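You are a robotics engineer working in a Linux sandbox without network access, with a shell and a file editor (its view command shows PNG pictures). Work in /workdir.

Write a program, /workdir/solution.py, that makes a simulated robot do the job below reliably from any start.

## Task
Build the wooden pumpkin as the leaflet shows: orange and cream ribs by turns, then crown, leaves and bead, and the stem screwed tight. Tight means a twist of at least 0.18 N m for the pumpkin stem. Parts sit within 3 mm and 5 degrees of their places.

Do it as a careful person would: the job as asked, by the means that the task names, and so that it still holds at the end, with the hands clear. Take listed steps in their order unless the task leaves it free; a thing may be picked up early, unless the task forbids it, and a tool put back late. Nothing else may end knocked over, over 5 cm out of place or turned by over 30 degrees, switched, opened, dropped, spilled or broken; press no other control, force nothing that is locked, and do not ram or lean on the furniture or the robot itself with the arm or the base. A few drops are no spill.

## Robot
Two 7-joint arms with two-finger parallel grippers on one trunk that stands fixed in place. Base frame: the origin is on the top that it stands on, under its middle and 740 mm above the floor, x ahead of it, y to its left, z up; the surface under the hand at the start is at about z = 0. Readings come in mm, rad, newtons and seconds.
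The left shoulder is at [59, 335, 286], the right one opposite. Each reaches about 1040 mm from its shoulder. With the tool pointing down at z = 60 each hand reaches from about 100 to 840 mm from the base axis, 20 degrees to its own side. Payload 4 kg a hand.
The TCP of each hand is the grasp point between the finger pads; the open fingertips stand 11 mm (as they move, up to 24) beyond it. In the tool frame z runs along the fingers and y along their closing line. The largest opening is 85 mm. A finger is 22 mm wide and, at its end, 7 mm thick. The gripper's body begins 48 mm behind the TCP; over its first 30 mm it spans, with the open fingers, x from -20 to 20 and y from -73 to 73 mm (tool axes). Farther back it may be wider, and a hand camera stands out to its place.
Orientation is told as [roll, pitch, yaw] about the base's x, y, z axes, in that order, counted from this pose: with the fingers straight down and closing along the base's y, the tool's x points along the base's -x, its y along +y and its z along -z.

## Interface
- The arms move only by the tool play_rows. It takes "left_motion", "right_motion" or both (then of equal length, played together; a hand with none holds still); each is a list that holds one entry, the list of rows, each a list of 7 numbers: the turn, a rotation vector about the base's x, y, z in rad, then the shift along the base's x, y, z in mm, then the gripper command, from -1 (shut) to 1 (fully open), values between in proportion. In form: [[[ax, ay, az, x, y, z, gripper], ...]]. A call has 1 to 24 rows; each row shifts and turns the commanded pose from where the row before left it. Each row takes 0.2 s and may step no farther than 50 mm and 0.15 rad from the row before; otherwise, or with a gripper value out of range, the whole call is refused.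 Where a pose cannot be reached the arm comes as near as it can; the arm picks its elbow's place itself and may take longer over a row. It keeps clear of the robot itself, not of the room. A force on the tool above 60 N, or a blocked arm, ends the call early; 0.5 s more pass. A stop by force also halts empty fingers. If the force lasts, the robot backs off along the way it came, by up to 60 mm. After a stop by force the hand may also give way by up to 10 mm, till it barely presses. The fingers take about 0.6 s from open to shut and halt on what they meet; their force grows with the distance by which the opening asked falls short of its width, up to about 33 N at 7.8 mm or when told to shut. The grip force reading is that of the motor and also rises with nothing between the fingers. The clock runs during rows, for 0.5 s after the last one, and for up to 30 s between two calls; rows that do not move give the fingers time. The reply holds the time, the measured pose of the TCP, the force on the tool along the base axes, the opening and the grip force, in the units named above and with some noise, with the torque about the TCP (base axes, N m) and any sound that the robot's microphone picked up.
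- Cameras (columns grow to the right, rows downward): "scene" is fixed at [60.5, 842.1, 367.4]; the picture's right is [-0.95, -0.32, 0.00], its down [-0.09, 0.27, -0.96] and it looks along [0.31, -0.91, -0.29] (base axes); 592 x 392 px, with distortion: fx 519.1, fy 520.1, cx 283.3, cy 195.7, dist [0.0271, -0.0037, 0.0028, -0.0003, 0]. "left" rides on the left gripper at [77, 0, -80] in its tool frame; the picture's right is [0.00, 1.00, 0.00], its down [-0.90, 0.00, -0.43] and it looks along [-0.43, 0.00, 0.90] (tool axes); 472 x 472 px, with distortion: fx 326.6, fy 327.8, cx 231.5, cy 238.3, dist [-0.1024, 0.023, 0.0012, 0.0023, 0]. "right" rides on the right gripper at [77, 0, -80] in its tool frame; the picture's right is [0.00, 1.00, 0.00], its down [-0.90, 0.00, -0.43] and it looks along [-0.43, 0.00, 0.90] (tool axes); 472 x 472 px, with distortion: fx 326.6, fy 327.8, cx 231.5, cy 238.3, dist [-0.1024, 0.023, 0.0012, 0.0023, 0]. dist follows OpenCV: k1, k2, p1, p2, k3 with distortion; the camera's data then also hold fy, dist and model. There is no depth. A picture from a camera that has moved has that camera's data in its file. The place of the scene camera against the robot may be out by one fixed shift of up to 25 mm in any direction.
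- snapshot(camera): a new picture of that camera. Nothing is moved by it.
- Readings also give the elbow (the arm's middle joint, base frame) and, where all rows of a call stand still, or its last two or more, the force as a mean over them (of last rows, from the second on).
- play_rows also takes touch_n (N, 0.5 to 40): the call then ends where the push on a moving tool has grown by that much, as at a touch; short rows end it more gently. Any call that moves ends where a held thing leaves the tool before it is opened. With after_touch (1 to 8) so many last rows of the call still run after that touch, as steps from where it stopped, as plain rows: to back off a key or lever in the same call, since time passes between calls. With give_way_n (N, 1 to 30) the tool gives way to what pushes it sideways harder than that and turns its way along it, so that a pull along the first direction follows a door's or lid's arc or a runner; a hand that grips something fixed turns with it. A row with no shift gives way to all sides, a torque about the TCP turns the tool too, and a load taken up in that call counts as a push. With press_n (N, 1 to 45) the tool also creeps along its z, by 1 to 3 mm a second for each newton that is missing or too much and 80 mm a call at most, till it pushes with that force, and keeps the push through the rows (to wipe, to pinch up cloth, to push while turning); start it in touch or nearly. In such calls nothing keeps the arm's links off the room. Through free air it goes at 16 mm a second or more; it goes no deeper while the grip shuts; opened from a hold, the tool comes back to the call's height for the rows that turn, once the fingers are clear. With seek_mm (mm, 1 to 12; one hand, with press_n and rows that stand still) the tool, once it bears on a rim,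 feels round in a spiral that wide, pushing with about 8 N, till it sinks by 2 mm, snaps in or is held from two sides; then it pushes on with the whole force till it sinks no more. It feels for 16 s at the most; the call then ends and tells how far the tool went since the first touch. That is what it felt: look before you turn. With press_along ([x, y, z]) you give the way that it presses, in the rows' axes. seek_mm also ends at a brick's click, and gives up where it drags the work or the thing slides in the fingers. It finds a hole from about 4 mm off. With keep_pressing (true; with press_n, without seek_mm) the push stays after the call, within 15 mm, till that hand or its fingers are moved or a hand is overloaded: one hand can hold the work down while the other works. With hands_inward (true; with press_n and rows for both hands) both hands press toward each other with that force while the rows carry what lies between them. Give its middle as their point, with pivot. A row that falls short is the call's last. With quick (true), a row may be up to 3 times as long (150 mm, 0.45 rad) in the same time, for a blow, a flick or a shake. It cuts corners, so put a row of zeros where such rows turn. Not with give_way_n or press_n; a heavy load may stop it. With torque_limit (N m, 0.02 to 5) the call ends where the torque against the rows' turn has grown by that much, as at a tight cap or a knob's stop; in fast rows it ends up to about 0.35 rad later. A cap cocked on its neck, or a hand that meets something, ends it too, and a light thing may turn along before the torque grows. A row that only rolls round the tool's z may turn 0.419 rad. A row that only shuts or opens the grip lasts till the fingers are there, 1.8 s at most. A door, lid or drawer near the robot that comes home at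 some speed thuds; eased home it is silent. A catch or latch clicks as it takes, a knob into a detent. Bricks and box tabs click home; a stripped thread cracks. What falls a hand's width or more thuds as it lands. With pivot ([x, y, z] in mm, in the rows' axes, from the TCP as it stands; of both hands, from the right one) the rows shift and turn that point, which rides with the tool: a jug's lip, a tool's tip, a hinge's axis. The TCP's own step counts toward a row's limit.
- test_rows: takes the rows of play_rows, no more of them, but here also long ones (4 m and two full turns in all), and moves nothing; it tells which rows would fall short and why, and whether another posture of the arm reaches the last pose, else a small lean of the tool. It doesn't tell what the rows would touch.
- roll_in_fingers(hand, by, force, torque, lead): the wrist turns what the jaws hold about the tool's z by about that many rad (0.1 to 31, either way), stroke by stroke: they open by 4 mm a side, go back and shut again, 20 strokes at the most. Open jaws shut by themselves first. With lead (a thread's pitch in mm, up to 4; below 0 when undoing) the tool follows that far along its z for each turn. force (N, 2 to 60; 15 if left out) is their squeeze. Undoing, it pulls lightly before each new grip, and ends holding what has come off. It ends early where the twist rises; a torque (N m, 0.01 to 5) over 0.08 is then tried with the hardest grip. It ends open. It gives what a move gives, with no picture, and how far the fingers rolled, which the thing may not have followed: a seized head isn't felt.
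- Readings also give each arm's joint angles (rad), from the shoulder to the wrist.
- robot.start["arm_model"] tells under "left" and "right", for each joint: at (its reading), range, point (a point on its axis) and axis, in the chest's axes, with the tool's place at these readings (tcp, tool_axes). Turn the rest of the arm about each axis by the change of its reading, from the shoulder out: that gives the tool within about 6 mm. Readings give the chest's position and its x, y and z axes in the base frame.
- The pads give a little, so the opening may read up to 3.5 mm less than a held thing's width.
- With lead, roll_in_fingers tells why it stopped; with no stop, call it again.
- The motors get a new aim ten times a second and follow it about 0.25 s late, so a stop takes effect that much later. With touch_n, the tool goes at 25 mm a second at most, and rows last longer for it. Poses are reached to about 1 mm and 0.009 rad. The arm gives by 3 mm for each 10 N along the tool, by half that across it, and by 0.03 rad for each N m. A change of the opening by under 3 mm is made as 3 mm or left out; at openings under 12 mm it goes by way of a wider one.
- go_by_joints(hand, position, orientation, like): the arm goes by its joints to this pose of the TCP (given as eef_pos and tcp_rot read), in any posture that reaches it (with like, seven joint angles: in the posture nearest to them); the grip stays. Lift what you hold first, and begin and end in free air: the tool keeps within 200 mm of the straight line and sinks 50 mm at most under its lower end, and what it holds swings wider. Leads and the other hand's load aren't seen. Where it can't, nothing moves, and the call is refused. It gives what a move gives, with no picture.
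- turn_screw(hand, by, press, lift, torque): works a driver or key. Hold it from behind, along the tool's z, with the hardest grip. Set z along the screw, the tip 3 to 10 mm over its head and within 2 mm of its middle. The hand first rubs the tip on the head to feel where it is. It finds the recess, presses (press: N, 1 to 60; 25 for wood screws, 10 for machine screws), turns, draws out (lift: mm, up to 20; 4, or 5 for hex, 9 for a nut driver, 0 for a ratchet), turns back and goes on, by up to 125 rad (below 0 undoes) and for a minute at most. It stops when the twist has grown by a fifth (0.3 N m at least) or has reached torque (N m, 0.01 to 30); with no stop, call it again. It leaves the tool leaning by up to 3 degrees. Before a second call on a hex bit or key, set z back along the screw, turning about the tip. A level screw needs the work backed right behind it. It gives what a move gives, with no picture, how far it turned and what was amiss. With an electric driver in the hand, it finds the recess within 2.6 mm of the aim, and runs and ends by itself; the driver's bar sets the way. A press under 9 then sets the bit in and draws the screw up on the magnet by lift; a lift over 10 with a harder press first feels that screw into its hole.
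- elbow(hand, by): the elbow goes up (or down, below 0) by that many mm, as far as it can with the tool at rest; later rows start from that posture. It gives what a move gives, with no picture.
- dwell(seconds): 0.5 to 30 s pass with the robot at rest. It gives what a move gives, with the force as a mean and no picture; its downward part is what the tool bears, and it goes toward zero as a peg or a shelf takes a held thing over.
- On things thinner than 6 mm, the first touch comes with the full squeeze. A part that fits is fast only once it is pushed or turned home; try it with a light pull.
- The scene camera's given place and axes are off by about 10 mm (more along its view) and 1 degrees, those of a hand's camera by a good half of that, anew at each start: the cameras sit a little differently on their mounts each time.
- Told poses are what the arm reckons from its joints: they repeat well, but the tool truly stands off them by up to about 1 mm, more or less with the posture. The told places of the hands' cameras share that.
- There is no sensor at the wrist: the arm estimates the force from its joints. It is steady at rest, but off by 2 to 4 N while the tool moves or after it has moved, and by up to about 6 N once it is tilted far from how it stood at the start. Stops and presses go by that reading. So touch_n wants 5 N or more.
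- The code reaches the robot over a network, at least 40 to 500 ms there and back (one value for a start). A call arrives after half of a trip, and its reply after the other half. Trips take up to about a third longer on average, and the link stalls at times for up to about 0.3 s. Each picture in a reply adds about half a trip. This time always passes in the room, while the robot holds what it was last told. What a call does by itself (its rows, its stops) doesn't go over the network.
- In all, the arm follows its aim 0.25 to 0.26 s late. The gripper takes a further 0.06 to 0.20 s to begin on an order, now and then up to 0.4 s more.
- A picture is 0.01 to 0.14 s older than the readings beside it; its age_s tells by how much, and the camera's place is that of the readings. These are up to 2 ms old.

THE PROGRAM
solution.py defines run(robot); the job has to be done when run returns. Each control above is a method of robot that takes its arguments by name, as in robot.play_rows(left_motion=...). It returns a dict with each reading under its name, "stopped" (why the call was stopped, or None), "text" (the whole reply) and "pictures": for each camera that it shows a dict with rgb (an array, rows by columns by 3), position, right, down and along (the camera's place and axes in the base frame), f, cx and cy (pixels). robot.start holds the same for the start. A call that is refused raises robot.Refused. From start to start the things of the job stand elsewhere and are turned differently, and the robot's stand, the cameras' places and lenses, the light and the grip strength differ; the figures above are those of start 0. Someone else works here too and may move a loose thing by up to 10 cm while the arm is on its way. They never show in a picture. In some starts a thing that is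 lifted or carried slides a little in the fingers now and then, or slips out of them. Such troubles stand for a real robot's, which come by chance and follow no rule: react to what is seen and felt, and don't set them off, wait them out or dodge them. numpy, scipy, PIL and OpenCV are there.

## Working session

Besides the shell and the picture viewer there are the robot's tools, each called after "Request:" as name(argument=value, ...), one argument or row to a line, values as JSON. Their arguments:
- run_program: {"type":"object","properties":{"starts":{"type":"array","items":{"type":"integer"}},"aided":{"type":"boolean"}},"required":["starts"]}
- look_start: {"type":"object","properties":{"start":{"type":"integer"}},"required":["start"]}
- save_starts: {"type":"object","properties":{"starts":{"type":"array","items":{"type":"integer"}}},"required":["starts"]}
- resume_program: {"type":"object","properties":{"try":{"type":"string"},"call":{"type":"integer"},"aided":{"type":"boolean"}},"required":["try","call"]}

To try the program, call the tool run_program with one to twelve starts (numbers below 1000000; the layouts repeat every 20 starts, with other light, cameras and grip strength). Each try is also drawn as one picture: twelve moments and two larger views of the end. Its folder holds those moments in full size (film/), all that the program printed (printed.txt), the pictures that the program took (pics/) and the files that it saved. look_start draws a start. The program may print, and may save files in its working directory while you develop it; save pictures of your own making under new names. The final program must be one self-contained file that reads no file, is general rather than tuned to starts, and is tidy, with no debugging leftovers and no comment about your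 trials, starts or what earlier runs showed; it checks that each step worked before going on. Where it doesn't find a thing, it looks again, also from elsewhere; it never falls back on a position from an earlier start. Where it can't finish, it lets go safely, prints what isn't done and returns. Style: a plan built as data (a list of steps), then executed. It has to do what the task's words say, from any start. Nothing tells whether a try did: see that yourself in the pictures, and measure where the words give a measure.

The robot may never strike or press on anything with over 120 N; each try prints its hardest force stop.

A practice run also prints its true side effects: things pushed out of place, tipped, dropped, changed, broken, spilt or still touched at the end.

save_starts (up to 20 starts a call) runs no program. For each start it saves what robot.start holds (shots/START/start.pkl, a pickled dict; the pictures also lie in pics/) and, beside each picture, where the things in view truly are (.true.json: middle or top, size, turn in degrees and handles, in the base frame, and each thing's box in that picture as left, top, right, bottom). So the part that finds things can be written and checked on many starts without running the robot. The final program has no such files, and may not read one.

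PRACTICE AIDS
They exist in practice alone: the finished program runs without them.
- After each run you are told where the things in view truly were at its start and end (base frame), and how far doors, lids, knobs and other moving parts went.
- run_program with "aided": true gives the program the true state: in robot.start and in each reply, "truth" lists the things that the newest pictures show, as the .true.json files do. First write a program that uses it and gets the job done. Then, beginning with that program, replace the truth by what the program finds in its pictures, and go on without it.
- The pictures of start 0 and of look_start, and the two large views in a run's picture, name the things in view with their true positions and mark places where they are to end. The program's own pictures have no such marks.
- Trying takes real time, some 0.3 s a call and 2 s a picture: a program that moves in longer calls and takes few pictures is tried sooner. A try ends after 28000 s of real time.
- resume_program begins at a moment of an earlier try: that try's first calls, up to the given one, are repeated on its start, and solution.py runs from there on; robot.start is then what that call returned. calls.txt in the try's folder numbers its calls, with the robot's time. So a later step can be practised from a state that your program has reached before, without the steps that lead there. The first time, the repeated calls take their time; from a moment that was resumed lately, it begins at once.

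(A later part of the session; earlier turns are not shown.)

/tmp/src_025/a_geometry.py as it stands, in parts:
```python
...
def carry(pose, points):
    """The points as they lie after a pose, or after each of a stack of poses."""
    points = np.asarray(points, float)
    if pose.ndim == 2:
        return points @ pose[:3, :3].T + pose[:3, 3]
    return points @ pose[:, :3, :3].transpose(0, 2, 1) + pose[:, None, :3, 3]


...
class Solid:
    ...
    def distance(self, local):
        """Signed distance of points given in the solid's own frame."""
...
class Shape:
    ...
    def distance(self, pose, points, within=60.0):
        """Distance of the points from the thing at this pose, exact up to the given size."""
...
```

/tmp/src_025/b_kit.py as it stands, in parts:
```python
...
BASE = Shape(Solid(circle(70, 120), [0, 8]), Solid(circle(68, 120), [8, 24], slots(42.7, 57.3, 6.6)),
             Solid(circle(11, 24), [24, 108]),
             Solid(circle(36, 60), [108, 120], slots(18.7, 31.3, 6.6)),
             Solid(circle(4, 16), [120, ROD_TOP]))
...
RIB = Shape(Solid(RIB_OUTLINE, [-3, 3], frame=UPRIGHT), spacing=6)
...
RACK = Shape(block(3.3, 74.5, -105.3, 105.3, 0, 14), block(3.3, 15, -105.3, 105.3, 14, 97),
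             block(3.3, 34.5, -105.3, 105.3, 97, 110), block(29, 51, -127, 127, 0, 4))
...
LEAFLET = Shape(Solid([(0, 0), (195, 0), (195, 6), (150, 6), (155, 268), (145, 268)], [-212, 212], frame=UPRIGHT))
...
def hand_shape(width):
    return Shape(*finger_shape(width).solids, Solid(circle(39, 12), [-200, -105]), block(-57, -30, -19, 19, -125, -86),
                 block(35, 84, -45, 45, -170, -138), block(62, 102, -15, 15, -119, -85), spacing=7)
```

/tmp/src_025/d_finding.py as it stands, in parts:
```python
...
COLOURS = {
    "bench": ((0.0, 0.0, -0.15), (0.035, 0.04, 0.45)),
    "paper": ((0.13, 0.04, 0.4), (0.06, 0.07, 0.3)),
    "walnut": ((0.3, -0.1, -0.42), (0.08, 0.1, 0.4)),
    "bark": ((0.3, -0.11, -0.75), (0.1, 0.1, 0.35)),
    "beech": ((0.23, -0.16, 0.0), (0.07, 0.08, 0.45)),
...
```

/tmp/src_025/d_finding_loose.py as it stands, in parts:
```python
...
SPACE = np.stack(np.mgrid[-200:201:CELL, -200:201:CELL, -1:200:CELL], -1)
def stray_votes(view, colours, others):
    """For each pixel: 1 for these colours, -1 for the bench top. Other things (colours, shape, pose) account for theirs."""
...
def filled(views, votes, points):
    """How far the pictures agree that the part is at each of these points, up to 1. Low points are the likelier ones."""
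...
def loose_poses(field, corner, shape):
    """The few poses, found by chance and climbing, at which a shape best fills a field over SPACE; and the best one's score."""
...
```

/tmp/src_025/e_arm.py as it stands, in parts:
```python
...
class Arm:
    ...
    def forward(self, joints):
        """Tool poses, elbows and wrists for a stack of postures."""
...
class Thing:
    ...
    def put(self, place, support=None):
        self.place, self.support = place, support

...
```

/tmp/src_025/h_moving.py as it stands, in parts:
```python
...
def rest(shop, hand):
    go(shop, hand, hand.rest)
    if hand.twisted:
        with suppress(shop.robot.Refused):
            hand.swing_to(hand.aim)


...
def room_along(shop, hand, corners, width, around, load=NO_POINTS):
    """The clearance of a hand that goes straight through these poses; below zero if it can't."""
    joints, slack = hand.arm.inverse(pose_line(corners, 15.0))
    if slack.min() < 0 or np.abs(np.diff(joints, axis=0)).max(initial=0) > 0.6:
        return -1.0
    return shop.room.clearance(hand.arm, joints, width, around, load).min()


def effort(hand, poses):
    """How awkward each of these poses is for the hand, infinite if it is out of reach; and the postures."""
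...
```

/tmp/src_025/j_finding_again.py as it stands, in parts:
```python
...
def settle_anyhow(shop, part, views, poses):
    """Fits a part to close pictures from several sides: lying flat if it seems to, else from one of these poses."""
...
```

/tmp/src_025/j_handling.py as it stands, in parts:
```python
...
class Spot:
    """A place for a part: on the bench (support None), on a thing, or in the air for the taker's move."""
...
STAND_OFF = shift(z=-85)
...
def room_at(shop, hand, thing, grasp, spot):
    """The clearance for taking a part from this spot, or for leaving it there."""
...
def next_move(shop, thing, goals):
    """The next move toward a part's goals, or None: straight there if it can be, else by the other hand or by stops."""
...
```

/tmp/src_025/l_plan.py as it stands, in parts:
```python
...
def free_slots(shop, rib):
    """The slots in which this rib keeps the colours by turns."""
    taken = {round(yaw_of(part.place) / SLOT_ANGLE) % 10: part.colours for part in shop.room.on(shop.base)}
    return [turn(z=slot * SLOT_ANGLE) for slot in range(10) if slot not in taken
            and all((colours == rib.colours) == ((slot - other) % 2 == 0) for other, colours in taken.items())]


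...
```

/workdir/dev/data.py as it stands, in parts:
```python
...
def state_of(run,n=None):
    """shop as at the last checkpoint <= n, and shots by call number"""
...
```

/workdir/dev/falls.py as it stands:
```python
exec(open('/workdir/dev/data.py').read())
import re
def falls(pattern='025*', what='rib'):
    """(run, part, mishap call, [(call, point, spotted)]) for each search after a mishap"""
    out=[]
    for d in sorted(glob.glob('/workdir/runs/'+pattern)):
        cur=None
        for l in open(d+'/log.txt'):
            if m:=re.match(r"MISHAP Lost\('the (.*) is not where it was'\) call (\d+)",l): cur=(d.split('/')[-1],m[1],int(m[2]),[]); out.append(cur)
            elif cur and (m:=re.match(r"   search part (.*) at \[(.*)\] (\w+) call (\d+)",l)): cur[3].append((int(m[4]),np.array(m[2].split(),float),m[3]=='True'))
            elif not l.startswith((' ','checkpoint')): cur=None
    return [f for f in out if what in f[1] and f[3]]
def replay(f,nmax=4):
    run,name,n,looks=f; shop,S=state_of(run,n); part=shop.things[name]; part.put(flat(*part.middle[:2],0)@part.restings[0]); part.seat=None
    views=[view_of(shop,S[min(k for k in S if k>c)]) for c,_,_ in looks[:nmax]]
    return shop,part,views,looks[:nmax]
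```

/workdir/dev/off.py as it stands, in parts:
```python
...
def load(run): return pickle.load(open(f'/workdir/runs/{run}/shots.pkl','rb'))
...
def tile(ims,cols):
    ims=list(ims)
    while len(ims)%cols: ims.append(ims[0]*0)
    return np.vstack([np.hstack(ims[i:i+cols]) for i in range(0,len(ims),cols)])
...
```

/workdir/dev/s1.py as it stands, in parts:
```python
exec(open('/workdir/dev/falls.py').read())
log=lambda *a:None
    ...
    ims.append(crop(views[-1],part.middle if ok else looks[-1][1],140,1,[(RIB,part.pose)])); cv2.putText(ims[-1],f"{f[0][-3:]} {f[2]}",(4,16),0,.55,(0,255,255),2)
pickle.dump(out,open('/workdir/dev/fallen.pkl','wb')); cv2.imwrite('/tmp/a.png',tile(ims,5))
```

View /tmp/a.png

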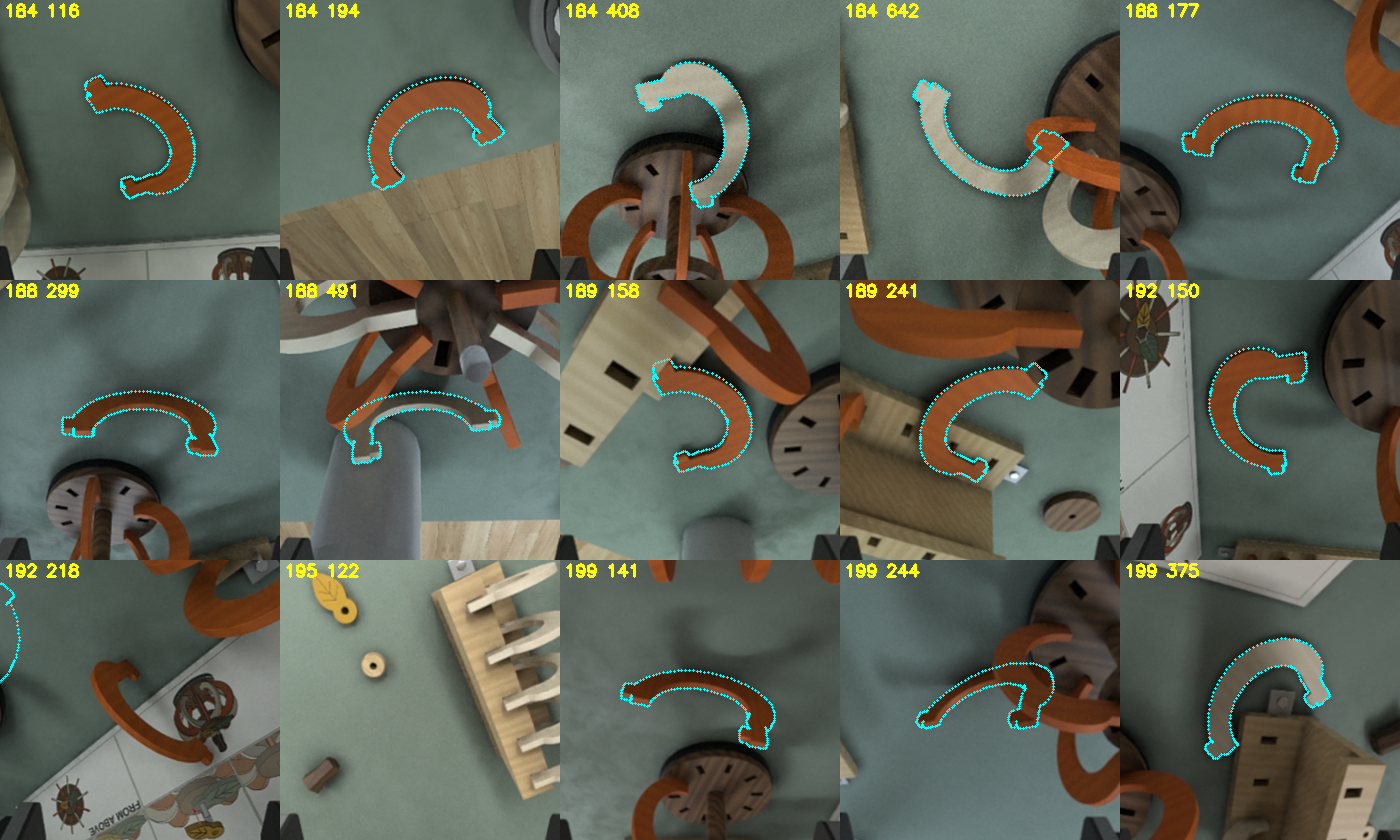

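```bash
cd /workdir && export OMP_NUM_THREADS=1 && cat > dev/s2.py <<'EOF'
exec(open('/workdir/dev/falls.py').read())
from collections import Counter
log=lambda *a:None
F=pickle.load(open('/workdir/dev/fallen.pkl','rb'))
for key,pose in F.items():
    if len(sys.argv)>1 and str(key[2]) not in sys.argv[1:]: continue
    shop,S=state_of(key[0],key[2]); part=shop.things[key[1]]; part.put(pose); part.seat=None
    for h in shop.hands: h.width=85; h.pose=h.aim=h.arm.forward(h.rest[None])[0][0]
    C=Counter(); here=Spot(part.place)
    for hand in shop.hands:
        G=part.grasps; e=effort(hand,pose@np.array([g.pose for g in G]))[0]
        around=shop.around(hand,[part])
        for g,c in zip(G,e):
            kind=(hand.side[0],'face' if g.width==6 else 'edge')
            if not np.isfinite(c): continue
            tool=pose@g.pose
            if room_along(shop,hand,[tool],g.opening,around)<1:
                pts=carry(tool,hand_shape(g.opening).points); d=[(s.distance(p,pts).min(),k) for k,(s,p) in enumerate(around.shapes+shop.room.fixed)]; dm,k=min(d); s,p=(around.shapes+shop.room.fixed)[k]
                z=hand_shape(g.opening).points[s.distance(p,pts).argmin(),2]
                C[(*kind,'at',{RIB:'rib',BASE:'base',RACK:'rack',LEAFLET:'leaflet'}.get(s,'other') if dm<9 else 'arm', 'tip' if z>-10 else 'body')]+=1
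            elif room_along(shop,hand,[tool,tool@STAND_OFF],g.opening,around)<1: C[(*kind,'standoff')]+=1
            elif room_at(shop,hand,part,g,here)<1: C[(*kind,'out')]+=1
            else: C[(*kind,'ok')]+=1
    t=time.time(); m=next_move(shop,part,[Spot(p,shop.base) for p in free_slots(shop,part)])
    print(key,m and (round(m.cost,1),m.grasp.width,bool(m.goal.taker)),round(time.time()-t,1),'s',sorted(C.items()) if len(sys.argv)>1 else {k:v for k,v in C.items() if k[2]=='ok'},flush=True)
EOF
timeout 560 python dev/s2.py 408 491 241 375 158 642
```

```text
('025_start184', 'cream rib 1', 408) None 4.9 s [(('l', 'edge', 'at', 'base', 'body'), 8), (('l', 'edge', 'at', 'rack', 'body'), 2), (('l', 'edge', 'at', 'rib', 'body'), 45), (('l', 'edge', 'at', 'rib', 'tip'), 9), (('l', 'face', 'at', 'base', 'body'), 22), (('l', 'face', 'at', 'base', 'tip'), 16), (('l', 'face', 'at', 'other', 'body'), 3), (('l', 'face', 'at', 'rib', 'body'), 1), (('r', 'edge', 'at', 'arm', 'body'), 1), (('r', 'edge', 'at', 'arm', 'tip'), 1), (('r', 'edge', 'at', 'base', 'body'), 21), (('r', 'edge', 'at', 'rack', 'body'), 2), (('r', 'edge', 'at', 'rib', 'body'), 43), (('r', 'edge', 'at', 'rib', 'tip'), 17), (('r', 'edge', 'out'), 2), (('r', 'edge', 'standoff'), 1), (('r', 'face', 'at', 'arm', 'body'), 2), (('r', 'face', 'at', 'base', 'body'), 26), (('r', 'face', 'at', 'base', 'tip'), 16), (('r', 'face', 'at', 'leaflet', 'body'), 13), (('r', 'face', 'at', 'other', 'body'), 3), (('r', 'face', 'at', 'rib', 'body'), 5)]
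('025_start184', 'cream rib 3', 642) (np.float64(8.4), 21, True) 2.7 s [(('l', 'edge', 'at', 'base', 'body'), 2), (('l', 'edge', 'at', 'rack', 'body'), 7), (('l', 'edge', 'at', 'rib', 'body'), 54), (('l', 'edge', 'at', 'rib', 'tip'), 6), (('l', 'edge', 'ok'), 1), (('l', 'edge', 'out'), 27), (('l', 'edge', 'standoff'), 1), (('l', 'face', 'at', 'arm', 'body'), 2), (('l', 'face', 'at', 'base', 'body'), 16), (('l', 'face', 'at', 'base', 'tip'), 2), (('l', 'face', 'at', 'other', 'body'), 13), (('l', 'face', 'at', 'rib', 'body'), 4), (('r', 'edge', 'at', 'base', 'body'), 2), (('r', 'edge', 'at', 'rack', 'body'), 3), (('r', 'edge', 'at', 'rib', 'body'), 21), (('r', 'edge', 'at', 'rib', 'tip'), 3), (('r', 'edge', 'ok'), 1), (('r', 'edge', 'out'), 23), (('r', 'edge', 'standoff'), 2), (('r', 'face', 'at', 'arm', 'body'), 2), (('r', 'face', 'at', 'base', 'body'), 18), (('r', 'face', 'at', 'base', 'tip'), 2), (('r', 'face', 'at', 'other', 'body'), 13), (('r', 'face', 'at', 'rib', 'body'), 3)]
('025_start188', 'cream rib 5', 491) None 1.0 s [(('l', 'edge', 'at', 'base', 'body'), 8), (('l', 'edge', 'at', 'other', 'body'), 6), (('l', 'face', 'at', 'other', 'body'), 2), (('l', 'face', 'at', 'rack', 'body'), 1), (('l', 'face', 'at', 'rib', 'body'), 4), (('r', 'edge', 'at', 'base', 'body'), 4), (('r', 'edge', 'at', 'other', 'body'), 11), (('r', 'face', 'at', 'other', 'body'), 11), (('r', 'face', 'at', 'rib', 'body'), 9)]
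('025_start189', 'orange rib 2', 158) (np.float64(15.1), 21, False) 2.3 s [(('l', 'edge', 'at', 'base', 'body'), 1), (('l', 'edge', 'at', 'base', 'tip'), 4), (('l', 'edge', 'at', 'rack', 'body'), 11), (('l', 'edge', 'at', 'rib', 'body'), 1), (('l', 'face', 'at', 'other', 'body'), 7), (('l', 'face', 'at', 'rack', 'body'), 42), (('l', 'face', 'at', 'rack', 'tip'), 11), (('r', 'edge', 'at', 'arm', 'body'), 1), (('r', 'edge', 'at', 'base', 'body'), 16), (('r', 'edge', 'at', 'base', 'tip'), 4), (('r', 'edge', 'at', 'other', 'body'), 4), (('r', 'edge', 'ok'), 1)]
('025_start189', 'orange rib 3', 241) None 1.0 s [(('l', 'edge', 'at', 'base', 'body'), 1), (('l', 'edge', 'at', 'base', 'tip'), 4), (('l', 'edge', 'at', 'rack', 'body'), 7), (('l', 'edge', 'at', 'rack', 'tip'), 1), (('l', 'edge', 'at', 'rib', 'body'), 4), (('l', 'face', 'at', 'rack', 'body'), 18), (('l', 'face', 'at', 'rack', 'tip'), 10), (('r', 'edge', 'at', 'base', 'body'), 12), (('r', 'edge', 'at', 'base', 'tip'), 4)]
('025_start199', 'cream rib 2', 375) None 3.6 s [(('l', 'edge', 'at', 'base', 'body'), 1), (('l', 'edge', 'at', 'leaflet', 'body'), 3), (('l', 'edge', 'at', 'rack', 'body'), 42), (('l', 'edge', 'at', 'rack', 'tip'), 39), (('l', 'edge', 'at', 'rib', 'body'), 6), (('l', 'edge', 'out'), 1), (('r', 'edge', 'at', 'rack', 'body'), 27), (('r', 'edge', 'at', 'rack', 'tip'), 25), (('r', 'edge', 'at', 'rib', 'body'), 5), (('r', 'edge', 'out'), 1)]
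```

```bash
cd /workdir && grep -A200 "DROP cream rib 1" runs/025_start184/log.txt | grep -E "drag|anyhow|cost" | head -16 | cut -c1-200; grep -E "drag|anyhow" runs/025_start189/log.txt | tail -22 | cut -c1-200
```

```text
   anyhow cream rib 1 [(0.9, 289), (0.9, 289), (0.9, 289), (0.9, 289), (0.54, 109)] True TRUE [-0.47 -0.14 -0.48] tilt 106 (mine 106.1) yaw -19.0 (mine -19.2)
NOTE drag cream rib 1 right 2.27 [67.61 18.12  0.  ] call 421
   anyhow cream rib 1 [(0.92, 292), (0.92, 292), (0.92, 292), (0.92, 292), (0.57, 117)] True TRUE [-0.53  0.59 -0.58] tilt 107 (mine 106.3) yaw -20.0 (mine -20.0)
NOTE drag cream rib 1 left 2.03 [ 90.93 -52.5    0.  ] call 442
   anyhow cream rib 1 [(0.27, 62), (0.32, 74), (0.34, 81), (0.37, 85), (0.62, 93)] True TRUE [ 9.2  -2.04 18.  ] tilt 106 (mine 90.0) yaw -19.0 (mine -30.3)
   anyhow cream rib 1 [(0.94, 377), (0.19, 83), (0.2, 86), (0.93, 376), (0.52, 135)] True TRUE [-0.32  0.3   0.18] tilt 106 (mine 105.3) yaw -19.0 (mine -19.4)
NOTE drag cream rib 1 left 2.05 [60.62 35.    0.  ] call 469
   anyhow cream rib 1 [(0.94, 278), (0.32, 103), (0.46, 145), (0.94, 278), (0.59, 120)] True TRUE [0.27 0.04 0.72] tilt 105 (mine 104.6) yaw -18.0 (mine -18.6)
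NOTE drag cream rib 1 left 2.05 [60.62 35.    0.  ] call 489
   anyhow cream rib 1 [(0.3, 73), (0.33, 89), (0.91, 220), (0.91, 220), (0.58, 96)] True TRUE [-0.2   0.12 -0.18] tilt 105 (mine 104.7) yaw -18.0 (mine -17.7)
NOTE drag cream rib 1 left 2.05 [49.5 49.5  0. ] call 510
   anyhow cream rib 1 [(0.91, 267), (0.91, 267), (0.91, 269), (0.9, 266), (0.61, 128)] True TRUE [-0.3  -0.14  0.16] tilt 104 (mine 103.5) yaw -13.0 (mine -13.1)
NOTE drag cream rib 1 left 2.03 [49.5 49.5  0. ] call 531
   anyhow cream rib 1 [(0.95, 247), (0.95, 246), (0.46, 124), (0.46, 125), (0.56, 105)] True TRUE [-0.32 -0.19 -0.35] tilt 102 (mine 102.5) yaw -12.0 (mine -12.0)
cream rib 1 left cost 10.56 to hand call 554 t 1115.8 cpu 204
cream rib 1 right cost 0.95 to base call 574 t 1157.5 cpu 205
NOTE drag orange rib 3 left 2.83 [-90.93 -52.5    0.  ] call 544
   anyhow orange rib 3 [(0.87, 291), (0.87, 291), (0.86, 290), (0.85, 281), (0.71, 127)] True TRUE [-1.19  0.28  0.15] tilt 81 (mine 81.1) yaw -13.0 (mine -13.5)
NOTE drag orange rib 3 left 2.83 [-90.93 -52.5    0.  ] call 568
   anyhow orange rib 3 [(0.85, 293), (0.85, 292), (0.85, 293), (0.85, 292), (0.72, 129)] True TRUE [-1.27  0.5   0.23] tilt 81 (mine 80.4) yaw -14.0 (mine -14.1)
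NOTE drag orange rib 3 left 2.83 [-90.93 -52.5    0.  ] call 591
   anyhow orange rib 3 [(0.85, 282), (0.85, 282), (0.85, 283), (0.85, 283), (0.72, 131)] True TRUE [-1.07  0.15  0.08] tilt 81 (mine 80.9) yaw -14.0 (mine -13.9)
NOTE drag orange rib 3 left 2.83 [-90.93 -52.5    0.  ] call 615
   anyhow orange rib 3 [(0.84, 278), (0.84, 280), (0.84, 278), (0.84, 278), (0.66, 138)] True TRUE [-0.93  0.52 -0.91] tilt 81 (mine 80.9) yaw -15.0 (mine -15.0)
NOTE drag orange rib 3 left 3.95 [-101.42  -27.18    0.  ] call 639
   anyhow orange rib 3 [(0.88, 295), (0.88, 295), (0.88, 295), (0.89, 296), (0.6, 128)] True TRUE [-1.05 -0.79  0.59] tilt 81 (mine 79.9) yaw -14.0 (mine -14.4)
NOTE drag orange rib 3 left 2.19 [-60.62 -35.     0.  ] call 660
   anyhow orange rib 3 [(0.87, 291), (0.87, 290), (0.87, 291), (0.84, 283), (0.58, 129)] True TRUE [-1.58  0.39 -0.91] tilt 81 (mine 81.0) yaw -15.0 (mine -15.4)
NOTE drag orange rib 3 left 4.06 [-90.93 -52.5    0.  ] call 682
   anyhow orange rib 3 [(0.88, 299), (0.87, 296), (0.87, 296), (0.87, 296), (0.57, 130)] True TRUE [-1.03 -0.84 -0.18] tilt 81 (mine 80.0) yaw -14.0 (mine -14.8)
NOTE drag orange rib 3 left 3.13 [-60.62 -35.     0.  ] call 705
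   anyhow orange rib 3 [(0.93, 243), (0.93, 243), (0.94, 244), (0.93, 243), (0.48, 89)] True TRUE [-0.82 -0.12  0.53] tilt 81 (mine 81.3) yaw -13.0 (mine -12.8)
NOTE drag orange rib 3 left 3.24 [-60.62 -35.     0.  ] call 725
   anyhow orange rib 3 [(0.86, 210), (0.86, 210), (0.86, 210), (0.86, 211), (0.53, 95)] True TRUE [-1.23 -0.24  0.12] tilt 81 (mine 80.4) yaw -14.0 (mine -14.3)
NOTE drag orange rib 3 left 2.83 [-60.62 -35.     0.  ] call 746
   anyhow orange rib 3 [(0.85, 290), (0.85, 290), (0.85, 290), (0.85, 290), (0.57, 142)] True TRUE [-0.98  0.33 -0.52] tilt 81 (mine 80.3) yaw -14.0 (mine -14.1)
NOTE drag orange rib 3 left 2.83 [-60.62 -35.     0.  ] call 767
   anyhow orange rib 3 [(0.86, 302), (0.85, 300), (0.86, 301), (0.86, 302), (0.59, 148)] True TRUE [-0.82 -0.81 -0.17] tilt 81 (mine 80.5) yaw -14.0 (mine -13.9)
```

```bash
cd /workdir && grep -h "anyhow" runs/025*/log.txt | grep -v " rib " | sed 's/\[(.*)\]//' | cut -c1-150; python - <<'EOF'
import pickle,glob
for d in sorted(glob.glob('/workdir/runs/02[1235]*')):
    try: S=pickle.load(open(d+'/shots.pkl','rb'))
    except Exception as e: continue
    seen={}
    for s in S:
        for t in s['truth'] or []:
            if 'rib' not in t['name'] and t.get('tilt',0)>120 and t['name'] not in seen: seen[t['name']]=(s['n'],t['tilt'],t['centre'])
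    if seen: print(d[-12:],seen)
EOF
```

```text
   anyhow crown  True TRUE [0.05 0.08 0.  ] tilt 0 (mine 0.0) yaw 93.0 (mine -2.3)
   anyhow large leaf  True TRUE [-0.12  0.09  0.  ] tilt 0 (mine 0.0) yaw 100.0 (mine 99.9)
   anyhow large leaf  True TRUE [ 0.17 -0.42  0.  ] tilt 0 (mine 0.0) yaw 101.0 (mine 100.6)
   anyhow small leaf  True TRUE [-0.23  0.71  0.  ] tilt 0 (mine 0.0) yaw 102.0 (mine 101.7)
   anyhow bead  True TRUE [0.6  0.52 0.  ] tilt 0 (mine 0.0) yaw -34.0 (mine 3.3)
   anyhow stem  True TRUE [ 0.16  0.22 -1.  ] tilt 94 (mine 94.0) yaw 126.0 (mine 36.8)
   anyhow stem  True TRUE [ 0.31  1.44 -1.  ] tilt 94 (mine 94.0) yaw -72.0 (mine -169.0)
   anyhow stem  True TRUE [-0.08  0.72 -1.  ] tilt 94 (mine 94.0) yaw -77.0 (mine -166.6)
   anyhow stem  True TRUE [ 0.4   0.57 -1.  ] tilt 94 (mine 94.0) yaw 90.0 (mine 172.6)
   anyhow crown  True TRUE [0.41 0.13 0.  ] tilt 0 (mine 0.0) yaw 61.0 (mine 1.2)
   anyhow large leaf  True TRUE [ 0.52 -0.25  0.33] tilt 5 (mine 4.9) yaw -163.0 (mine -162.4)
   anyhow large leaf  True TRUE [ 0.76 -0.32  0.41] tilt 4 (mine 3.6) yaw -161.0 (mine -160.9)
   anyhow crown  True TRUE [-0.74 -0.19  0.  ] tilt 0 (mine 0.0) yaw 55.0 (mine -0.3)
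   anyhow crown  True TRUE [-0.62 -0.37  0.77] tilt 9 (mine 8.5) yaw 43.0 (mine -0.8)
   anyhow large leaf  True TRUE [-0.48  0.15  0.  ] tilt 0 (mine 0.0) yaw 91.0 (mine 91.4)
   anyhow large leaf  True TRUE [0.26 0.28 0.  ] tilt 0 (mine 0.0) yaw 152.0 (mine 152.2)
   anyhow large leaf  True TRUE [-0.69 -0.03  0.  ] tilt 0 (mine 0.0) yaw 153.0 (mine 153.0)
   anyhow large leaf  True TRUE [-0.72 -0.18  0.  ] tilt 0 (mine 0.0) yaw 153.0 (mine 153.3)
   anyhow small leaf  True TRUE [-0.03  0.45  0.  ] tilt 0 (mine 0.0) yaw 91.0 (mine 91.2)
   anyhow bead  True TRUE [-0.12  0.5   0.  ] tilt 0 (mine 0.0) yaw 171.0 (mine 4.8)
   anyhow stem  True TRUE [0.7  0.19 0.45] tilt 0 (mine 0.0) yaw -61.0 (mine -93.2)
   anyhow stem  True TRUE [ 0.27 -0.22 -1.  ] tilt 94 (mine 94.0) yaw -130.0 (mine 146.5)
   anyhow stem  True TRUE [-0.74 -0.25 -1.  ] tilt 94 (mine 94.0) yaw -166.0 (mine 96.7)
```

```bash
cd /workdir && export OMP_NUM_THREADS=1 && cat > dev/s3.py <<'EOF'
exec(open('/workdir/dev/falls.py').read())
def strays2(shop, part, view, shown):
    others = [({RACK: ["beech"], LEAFLET: shown}.get(thing.shape, thing.colours), thing.shape, thing.pose)
              for thing in shop.room.things if thing is not part and thing.pose is not None]
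    return stray_votes(view, part.colours, others + [(COLOURS, *fixed) for fixed in shop.room.fixed])
f=[f for f in falls() if f[2]==218][0]
shop,part,views,looks=replay(f,5)
for n in (3,4,5):
    votes=[strays2(shop,part,v,['paper'] if k else COLOURS) for k,v in enumerate(views[:n])]; cells=SPACE+looks[n-1][1]*(1,1,0)
    score,poses=loose_poses(filled(views,votes,cells),cells[0,0,0],part.shape); print(score)
    ok=settle_anyhow(shop,part,views[1:n][-3:],poses)
ims=[np.uint8(np.dstack([127+127*v]*3)) for v in votes[:4]]
part.colours=['cream']; ims+=[np.uint8(np.dstack([127+127*strays2(shop,part,v,['paper'])]*3)) for v in views[:4]]
cv2.imwrite('/tmp/a.png',cv2.resize(tile(ims,4),None,fx=.75,fy=.75))
EOF
timeout 560 python dev/s3.py
```

```text
0.5309801448072788
   guess orange rib 3 0.21 [416.05  23.19   3.  ] 150
   anyhow orange rib 3 [(0.37, 124), (0.48, 152), (0.36, 121), (0.95, 312)] False TRUE [-0.02  0.7  -0.08] tilt 118 (mine 117.4) yaw -163.0 (mine -162.8)
0.54381108466801
   guess orange rib 3 0.04 [481.11  50.55   3.  ] 19
   anyhow orange rib 3 [(0.96, 479), (0.96, 479), (0.26, 132), (0.27, 136)] False TRUE [0.21 0.51 0.37] tilt 118 (mine 118.1) yaw -163.0 (mine -162.9)
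0.565884061159073
   guess orange rib 3 0.04 [482.57  20.82   3.  ] 19
   anyhow orange rib 3 [(0.95, 475), (0.95, 474), (0.94, 472), (0.26, 128)] False TRUE [0.2  0.49 0.77] tilt 118 (mine 118.2) yaw -163.0 (mine -162.3)
```

View /tmp/a.png

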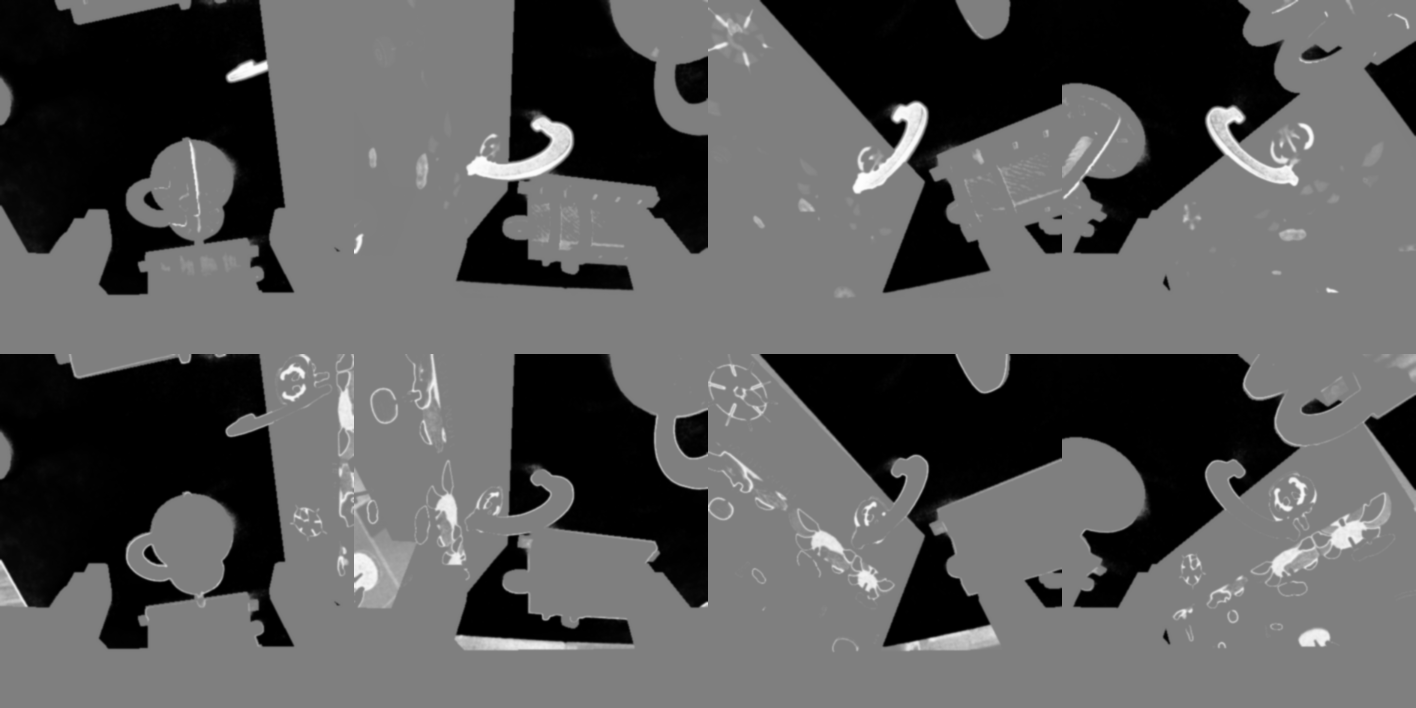

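```bash
cd /workdir && for d in runs/02[235]*; do awk -v d=${d##*start} '/^(large|small) leaf (left|right) cost/{p=1; c=$5} /gripped/{if(p==1){g=$3}} /^   hold (large|small)/{if(p==1){print d, c, g, $0; p=2}}' $d/log.txt; done | sed 's/   hold//' | cut -c1-190
```

```text
141 0.95 26  large leaf 0.91 72 [ 0.18 -0.37 -0.7 ] [ -0.7  -13.24  -5.51] width 25.6 TRUE [0.17 0.5  0.41] tilt 0 (mine 0.8) yaw -4.0 (mine -4.1)
141 4.65 26  small leaf 0.9 54 [-2.03 -1.35 -0.25] [-28.87  -3.41  39.11] width 25.9 TRUE [ 0.95 -0.53 -1.12] tilt 3 (mine 2.2) yaw 126.0 (mine 125.9)
151 1.43 26  large leaf 0.41 34 [0.58 0.65 0.86] [-3.52 -6.87 -1.77] width 25.6 TRUE [ 2.08  4.33 -0.76] tilt 1 (mine 0.6) yaw 14.0 (mine 23.5)
151 5.08 26  small leaf 0.6 40 [-0.58 -0.43 -0.08] [13.53  1.81 54.46] width 25.6 TRUE [-0.47 -3.12  1.12] tilt 0 (mine 0.6) yaw 142.0 (mine 151.2)
154 1.85 26  large leaf 0.76 78 [-0.51  0.17 -1.07] [-10.4   -2.49 -18.65] width 25.7 TRUE [ 0.05 -0.55  0.72] tilt 0 (mine 0.5) yaw 30.0 (mine 30.3)
154 19.4 63.59655846036416  small leaf 0.97 68 [-0.47  0.47 -0.72] [5.47 5.84 2.26] width 62.9 TRUE [ 1.04 -0.17 -0.37] tilt 0 (mine 0.2) yaw 0.0 (mine 0.1)
154 1.44 26  small leaf 0.85 89 [ 0.94  0.79 -0.77] [-1.08 -4.37  2.29] width 25.7 TRUE [-0.26 -0.55  0.27] tilt 0 (mine 0.2) yaw 160.0 (mine 159.7)
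156 1.2 26  large leaf 0.77 79 [ 1.1   0.35 -1.39] [  4.7  -21.22 -14.66] width 25.6 TRUE [-0.93 -0.17  0.69] tilt 0 (mine 1.5) yaw -31.0 (mine -30.7)
156 1.29 26  small leaf 0.84 73 [-0.72  0.32  0.05] [ -6.93  -4.58 -23.05] width 25.6 TRUE [0.64 0.78 0.09] tilt 0 (mine 0.5) yaw 100.0 (mine 100.8)
158 6.69 26  large leaf 0.91 91 [ 0.33 -0.28 -0.92] [3.81 7.98 9.33] width 26.0 TRUE [ 0.36 -0.23  0.7 ] tilt 0 (mine 0.6) yaw -4.0 (mine -4.3)
158 4.38 26  small leaf 0.97 57 [-0.87 -0.43 -0.11] [-9.61  0.27 13.26] width 25.6 TRUE [ 0.45 -0.07  0.  ] tilt 1 (mine 1.0) yaw 127.0 (mine 126.7)
160 2.21 26  large leaf 0.25 14 [-1.55 -0.29  0.05] [ -5.67 -14.95 -34.36] width 26.0 TRUE [-8.83  4.42  2.19] tilt 1 (mine 1.3) yaw -173.0 (mine 178.4)
160 2.0 26  small leaf 0.71 74 [ 0.47 -0.39 -0.57] [  8.08 -17.03 -35.14] width 25.5 TRUE [-0.28  1.12  0.76] tilt 0 (mine 1.3) yaw -50.0 (mine -50.7)
167 1.48 26  large leaf 0.86 90 [ 1.22 -0.24 -1.52] [ 0.75 -7.88  9.96] width 25.6 TRUE [-1.56  1.08  1.38] tilt 0 (mine 0.3) yaw 28.0 (mine 27.7)
167 1.86 26  small leaf 0.78 69 [ 1.76  1.16 -0.62] [  4.24 -49.22  27.53] width 25.6 TRUE [-0.67 -1.51  0.15] tilt 1 (mine 2.1) yaw 158.0 (mine 157.3)
164 1.04 25.7  large leaf 0.87 67 [-0.38  0.12 -0.21] [ -2.8    5.73 -14.5 ] width 25.7 TRUE [ 0.33 -0.63  0.31] tilt 0 (mine 0.8) yaw 61.0 (mine 61.0)
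164 5.62 25.7  small leaf 0.96 67 [-0.74 -0.07  0.16] [-1.09 -0.21 -4.41] width 25.7 TRUE [ 0.65 -0.45 -0.71] tilt 0 (mine 0.3) yaw -169.0 (mine -168.8)
165 1.62 25.6  large leaf 0.91 79 [ 0.55 -0.01 -1.22] [ 5.67 -3.29 -4.58] width 25.6 TRUE [-0.73  0.23  0.71] tilt 0 (mine 0.8) yaw -125.0 (mine -125.0)
165 2.49 25.6  small leaf 0.82 74 [ 3.66  0.26 -1.45] [-16.22 -54.9  -21.68] width 25.6 TRUE [-1.78 -1.17  0.45] tilt 2 (mine 3.6) yaw 6.0 (mine 7.1)
166 7.76 25.9  large leaf 0.78 56 [-0.09 -1.26 -0.42] [12.6  -0.39 27.5 ] width 25.9 TRUE [0.09 0.34 0.86] tilt 0 (mine 0.5) yaw -48.0 (mine -48.1)
166 7.35 29.0  small leaf 0.82 66 [0.54 0.78 0.47] [ -8.02 -17.01   2.36] width 29.0 TRUE [ 0.63 -0.4   0.15] tilt 0 (mine 1.1) yaw 60.0 (mine 59.6)
166 0.26 25.5  small leaf 0.78 69 [ 0.94 -0.15 -0.74] [  1.15 -15.29   7.04] width 25.5 TRUE [-0.44  0.09  0.81] tilt 0 (mine 0.6) yaw 84.0 (mine 84.0)
170 3.42 25.5  large leaf 0.91 78 [ 0.26 -0.36 -0.96] [ 5.09 -4.56 -9.13] width 25.5 TRUE [0.9  0.23 0.54] tilt 0 (mine 0.6) yaw -159.0 (mine -159.0)
170 5.83 25.5  small leaf 0.7 39 [ 2.13  0.06 -1.46] [ -1.29 -40.02   8.91] width 25.5 TRUE [-1.52 -0.77  2.82] tilt 0 (mine 2.4) yaw -30.0 (mine -29.0)
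171 1.38 25.8  large leaf 0.85 69 [0.52 0.24 0.09] [ 1.16 11.58 60.5 ] width 25.8 TRUE [ 0.7   0.36 -0.1 ] tilt 0 (mine 1.0) yaw 87.0 (mine 87.5)
171 5.12 25.5  small leaf 0.76 47 [-0.17 -0.32 -0.63] [ 29.52  27.46 114.25] width 25.5 TRUE [ 0.13 -1.61  0.23] tilt 1 (mine 1.7) yaw -147.0 (mine -144.9)
172 5.3 25.6  large leaf 0.96 50 [-1.26  0.2  -0.5 ] [-1.68  4.28 -9.19] width 25.6 TRUE [0.19 0.23 0.04] tilt 0 (mine 0.4) yaw -138.0 (mine -137.6)
172 1.51 25.6  small leaf 0.91 83 [-1.73  0.19 -0.73] [  1.5  -38.3  -16.16] width 25.6 TRUE [-0.13  0.22 -0.63] tilt 3 (mine 2.4) yaw -6.0 (mine -6.4)
174 1.84 25.6  large leaf 0.8 82 [ 0.41 -0.09 -1.22] [ 3.47 -7.78  2.49] width 25.6 TRUE [-0.62 -0.68  1.37] tilt 0 (mine 0.3) yaw 29.0 (mine 29.3)
174 2.26 25.6  small leaf 0.91 95 [ 0.44  0.9  -0.21] [-2.75  0.17  7.04] width 25.6 TRUE [ 0.28 -0.51 -0.21] tilt 0 (mine 0.2) yaw 160.0 (mine 160.2)
177 2.96 25.6  large leaf 0.77 64 [ 0.29  0.51 -0.67] [ -0.74   0.91 -12.86] width 25.6 TRUE [ 0.02 -0.54  0.45] tilt 0 (mine 0.4) yaw -98.0 (mine -97.8)
177 4.61 26.0  small leaf 0.47 35 [-3.29  1.29 -0.15] [ 3.69 49.83 -5.9 ] width 26.0 TRUE [ 3.17  3.95 -0.05] tilt 2 (mine 3.4) yaw 19.0 (mine 32.7)
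184 0.62 25.6  large leaf 0.24 18 [ 1.91 -0.97 -1.37] [  1.18 -17.59  71.37] width 25.6 TRUE [ 7.62 -2.56  2.77] tilt 0 (mine 1.4) yaw 46.0 (mine 37.5)
184 7.17 25.6  small leaf 0.98 62 [-1.37  0.46  0.32] [ -7.92   6.52 -23.61] width 25.6 TRUE [0.49 0.43 0.72] tilt 0 (mine 0.8) yaw 174.0 (mine 173.8)
188 4.06 25.6  large leaf 0.13 10 [ 0.04 -0.04  0.01] [-0.3  -3.44 10.08] width 25.6 TRUE [5.46 5.73 2.22] tilt 4 (mine 0.4) yaw 113.0 (mine 124.6)
188 5.7 25.6  large leaf 0.35 34 [ 0.81 -0.88 -1.97] [ -2.2  -86.34  49.49] width 25.6 TRUE [-9.8   4.35  6.94] tilt 4 (mine 5.2) yaw 113.0 (mine 122.2)
188 5.7 25.6  large leaf 0.36 35 [ 0.65 -0.9  -1.14] [ -3.41 -45.95  57.68] width 25.6 TRUE [-9.27  4.25  5.72] tilt 5 (mine 3.1) yaw 113.0 (mine 121.9)
188 5.7 25.6  large leaf 0.4 38 [ 0.79 -0.85 -1.44] [ -1.81 -42.37  50.22] width 25.6 TRUE [-9.96  4.95  4.66] tilt 8 (mine 2.7) yaw 113.0 (mine 122.2)
188 5.7 25.6  large leaf 0.42 40 [ 0.88 -0.75 -1.71] [ -0.32 -33.83  48.18] width 25.6 TRUE [-10.04   4.98   4.32] tilt 9 (mine 2.3) yaw 113.0 (mine 122.3)
188 5.7 25.6  large leaf 0.39 37 [ 0.7  -0.65 -1.16] [ -1.69 -37.29  49.21] width 25.6 TRUE [-9.87  4.84  4.5 ] tilt 10 (mine 2.4) yaw 113.0 (mine 122.3)
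199 1.63 25.6  large leaf 0.84 70 [ 0.88 -0.55 -1.11] [ 5.86  1.5  14.14] width 25.6 TRUE [-0.11  0.42  0.41] tilt 0 (mine 0.4) yaw -134.0 (mine -134.2)
199 12.75 62.8  small leaf 0.75 61 [-0.26 -0.25  0.57] [ -2.29 -56.71  24.74] width 62.8 TRUE [0.34 0.58 0.25] tilt 0 (mine 3.3) yaw -1.0 (mine -1.1)
199 0.85 25.6  small leaf 0.8 70 [ 0.19  0.63 -0.28] [  9.79 -13.19  -8.62] width 25.6 TRUE [-0.81 -0.04  0.27] tilt 0 (mine 1.0) yaw -1.0 (mine -1.6)
```

```bash
cd /workdir && export OMP_NUM_THREADS=1 && cat dev/ed.py dev/mock.py dev/mock2.py dev/stub.py
```

```text
def sub(f,a,b,n=1):
    s=open('/workdir/src/'+f).read(); assert s.count(a)>=1,(f,a); open('/workdir/src/'+f,'w').write(s.replace(a,b) if n==0 else s.replace(a,b,n))
def between(f,a,b,new):
    s=open('/workdir/src/'+f).read(); i=s.index(a); j=len(s) if b is None else s.index(b,i+1); open('/workdir/src/'+f,'w').write(s[:i]+new+s[j:])
# kinematic mock: plans the whole job for true layouts (optionally with things moved), no vision, no physics
exec(open('/workdir/dev/data.py').read())
LOG=[]
def log(*a): LOG.append(' '.join(map(str,a)))
def play(self,poses,**o):
    if len(poses): self.aim=self.pose=poses[-1]; self.force=self.moment=0; self.robot.last['time']+=0.2*len(poses)+0.7
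    self.width=self.opening if self.opening else getattr(self,'gw',6)
Hand.press=lambda s,p,*a,**k:s.play(p); Hand.play=play; Hand.twisted=False; Hand.look=lambda s:None; Hand.wait=lambda s,*a:None
measure=lambda *a:None; check_hold=lambda *a:True; true_offset=lambda *a:''; base_turned=lambda *a:True; sits=lambda *a:True
_close=close_on
def close_on(shop,thing,hand,grasp): hand.gw=grasp.width; _close(shop,thing,hand,grasp)
def enter(shop,hand,place,offset): hand.move(shop.base.pose@place@inv(hand.load.place)); return True
find_again=search=lambda *a:None; look_from_side=lambda *a:None
def mock_shop(s):
    d=pickle.load(open(f'/workdir/shots/{s%20}/start.pkl','rb')); FakeRobot.last={'time':0}; shop=Shop(FakeRobot(d)); P=truth_poses(TRUTHS[s%20])
    for n,p in P.items(): shop.things[n].put(p)
    if 'leaflet' not in P: c=P['cream rack']; shop.things['leaflet'].put(c@shift(290,-200)@turn(z=-np.pi/2))
    u=-P['cream rack'][:3,1]; mid=P['cream rack'][:3,3]+P['cream rack'][:3,0]*290.5; v=np.cross((0,0,1),u)
    shop.room.wall=np.append(u,u@mid+475); shop.room.bench=anticlockwise(np.array([mid+a*u+b*v for a,b in ((-365,-700),(480,-700),(480,700),(-365,700))])[:,:2])
    choose_rests(shop)
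    for h in shop.hands: h.aim=h.pose=h.arm.forward(h.rest[None])[0][0]
    return shop
def brief():
    L=[l.split(' call')[0] if ' cost ' in l else '<'+l[:70]+'>' for l in LOG if ' cost ' in l or l.startswith(('MISHAP','NOTE'))]
    return ' '.join(l.replace('orange rib ','o').replace('cream rib ','c').replace(' left cost ','L').replace(' right cost ','R').replace(' to base','').replace(' to ','>').replace(' leaf','') for l in L)
def mock_run(shop,steps=None):
    try:
        for action,part,details in steps or PLAN: persist(shop,partial(action,shop,shop.things[part],*details),tries=3)
        return 'ok'
    except Failed as e: return 'FAILED '+str(e)
if __name__=='__main__':
  for s in map(int,sys.argv[1:]):
    LOG.clear(); shop=mock_shop(s); t0=time.time(); res=mock_run(shop)
    print(s,res,round(time.time()-t0),'s sim',round(shop.robot.last['time']),'|',brief(),flush=True)
# fallen ribs (rocker, flat, anywhere) -> can the planner finish?
__name__='x'; exec(open('/workdir/dev/mock.py').read())
ROCKER=turn(y=radians(86)); ROCKER=shift(z=-carry(ROCKER,RIB.edges.point)[:,2].min())@shift(*-carry(ROCKER,RIB.middle)[:2])@ROCKER
mode=sys.argv[1]
for s in map(int,sys.argv[2:]):
  rng=np.random.default_rng(s)
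  for rep in range(3):
    LOG.clear(); shop=mock_shop(s); n=int(rng.integers(0,10)); names=[st.part for st in PLAN[:10]]
    for k,nm in enumerate(names[:n]): shop.things[nm].put(turn(z=((2*k+(k>4))%10)*SLOT_ANGLE),shop.base); shop.things[nm].seat=Spot(shop.things[nm].place,shop.base)
    t=shop.things[names[n]]; a,b=t.middle,shop.base.middle
    while True:
        p=a+(b-a)*rng.uniform()+rng.normal(size=3)*80; P=flat(*p[:2],rng.uniform(0,7))@(ROCKER if mode=='r' else RIB_LYING[rng.integers(2)])
        pts=carry(P,RIB.points)
        if shop.room.distance(pts,shop.room.placed([t])+shop.room.fixed,30).min()>1: break
    t.put(P); t0=time.time(); d=shop.room.distance(pts,shop.room.placed([t])+shop.room.fixed,90).min()
    res=mock_run(shop,[PLAN[n]]); print(s,n,p[:2].round(),'gap',round(d),res,round(time.time()-t0),'s |',brief(),flush=True)


# ---- dev only: coarse poses from the truth
def truth_poses(T):
    out = {}
    for col in ('orange', 'cream'):
        r = [t for t in T if t['name'] == col + ' rib' and t['foot_top_z'][0] == 5 and t['tilt'] == 0]
        if len(r) == 5: out[col + ' rack'] = flat(*np.mean([t['centre'][:2] for t in r], 0), radians(r[0]['yaw'])) @ shift(-58)
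    for t in T:
        P = flat(*t['centre'][:2], radians(t['yaw'])); n = t['name']
        if n == 'pumpkin base': out['base'] = P
        if n == 'crown disc': out['crown'] = P
        if n == 'wooden bead': out['bead'] = P
        if n == 'large leaf': out['large leaf'] = P @ shift(-26.5)
        if n == 'small leaf': out['small leaf'] = P @ shift(-18.5)
        if n == 'leaflet': out['leaflet'] = P @ turn(z=np.pi / 2) @ shift(-96.5)
        if n == 'pumpkin stem': out['stem'] = P @ turn(z=-np.pi / 2) @ shift(z=13) @ turn(y=radians(94)) @ shift(z=-22.5)
    return out

def first_look(shop):
    views = []
    for hand in shop.hands:
        outward = np.sign(hand.arm.shoulder[1])
        hand.move(shift(z=50) @ hand.aim, step=30)
        post = flat(320, outward * 270, outward * radians(30), 430) @ DOWN
        hand.swing_to(post)
    for hand in shop.hands:
        outward = np.sign(hand.arm.shoulder[1])
        for yaw in range(20, 360, 70):
            pose = flat(350, outward * 170, outward * radians(yaw), 440) @ turn(y=radians(-8)) @ DOWN
            hand.follow([hand.posture, hand.arm.inverse(pose[None])[0][0]])
            views.append(hand.look())
        hand.follow([hand.posture, hand.arm.inverse((flat(320, outward * 270, outward * np.pi, 430) @ DOWN)[None])[0][0]])
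    return views

def truth_survey(shop):
    first_look(shop)
    th = {}
    for s in shop.robot.shots:
        for t in s['truth']: th[(t['name'], tuple(np.round(np.array(t['centre'][:2]) / 1)))] = t
    P = truth_poses(list(th.values()))
    for n, p in P.items(): shop.things[n].put(p)
    u = P['orange rack'][:3, 1]; mid = (P['orange rack'][:3, 3] + P['cream rack'][:3, 3]) / 2
    shop.room.wall = np.append(u, u @ mid + 470)
    print('not found', [n for n, t in shop.things.items() if t.place is None])
    choose_rests(shop)
```

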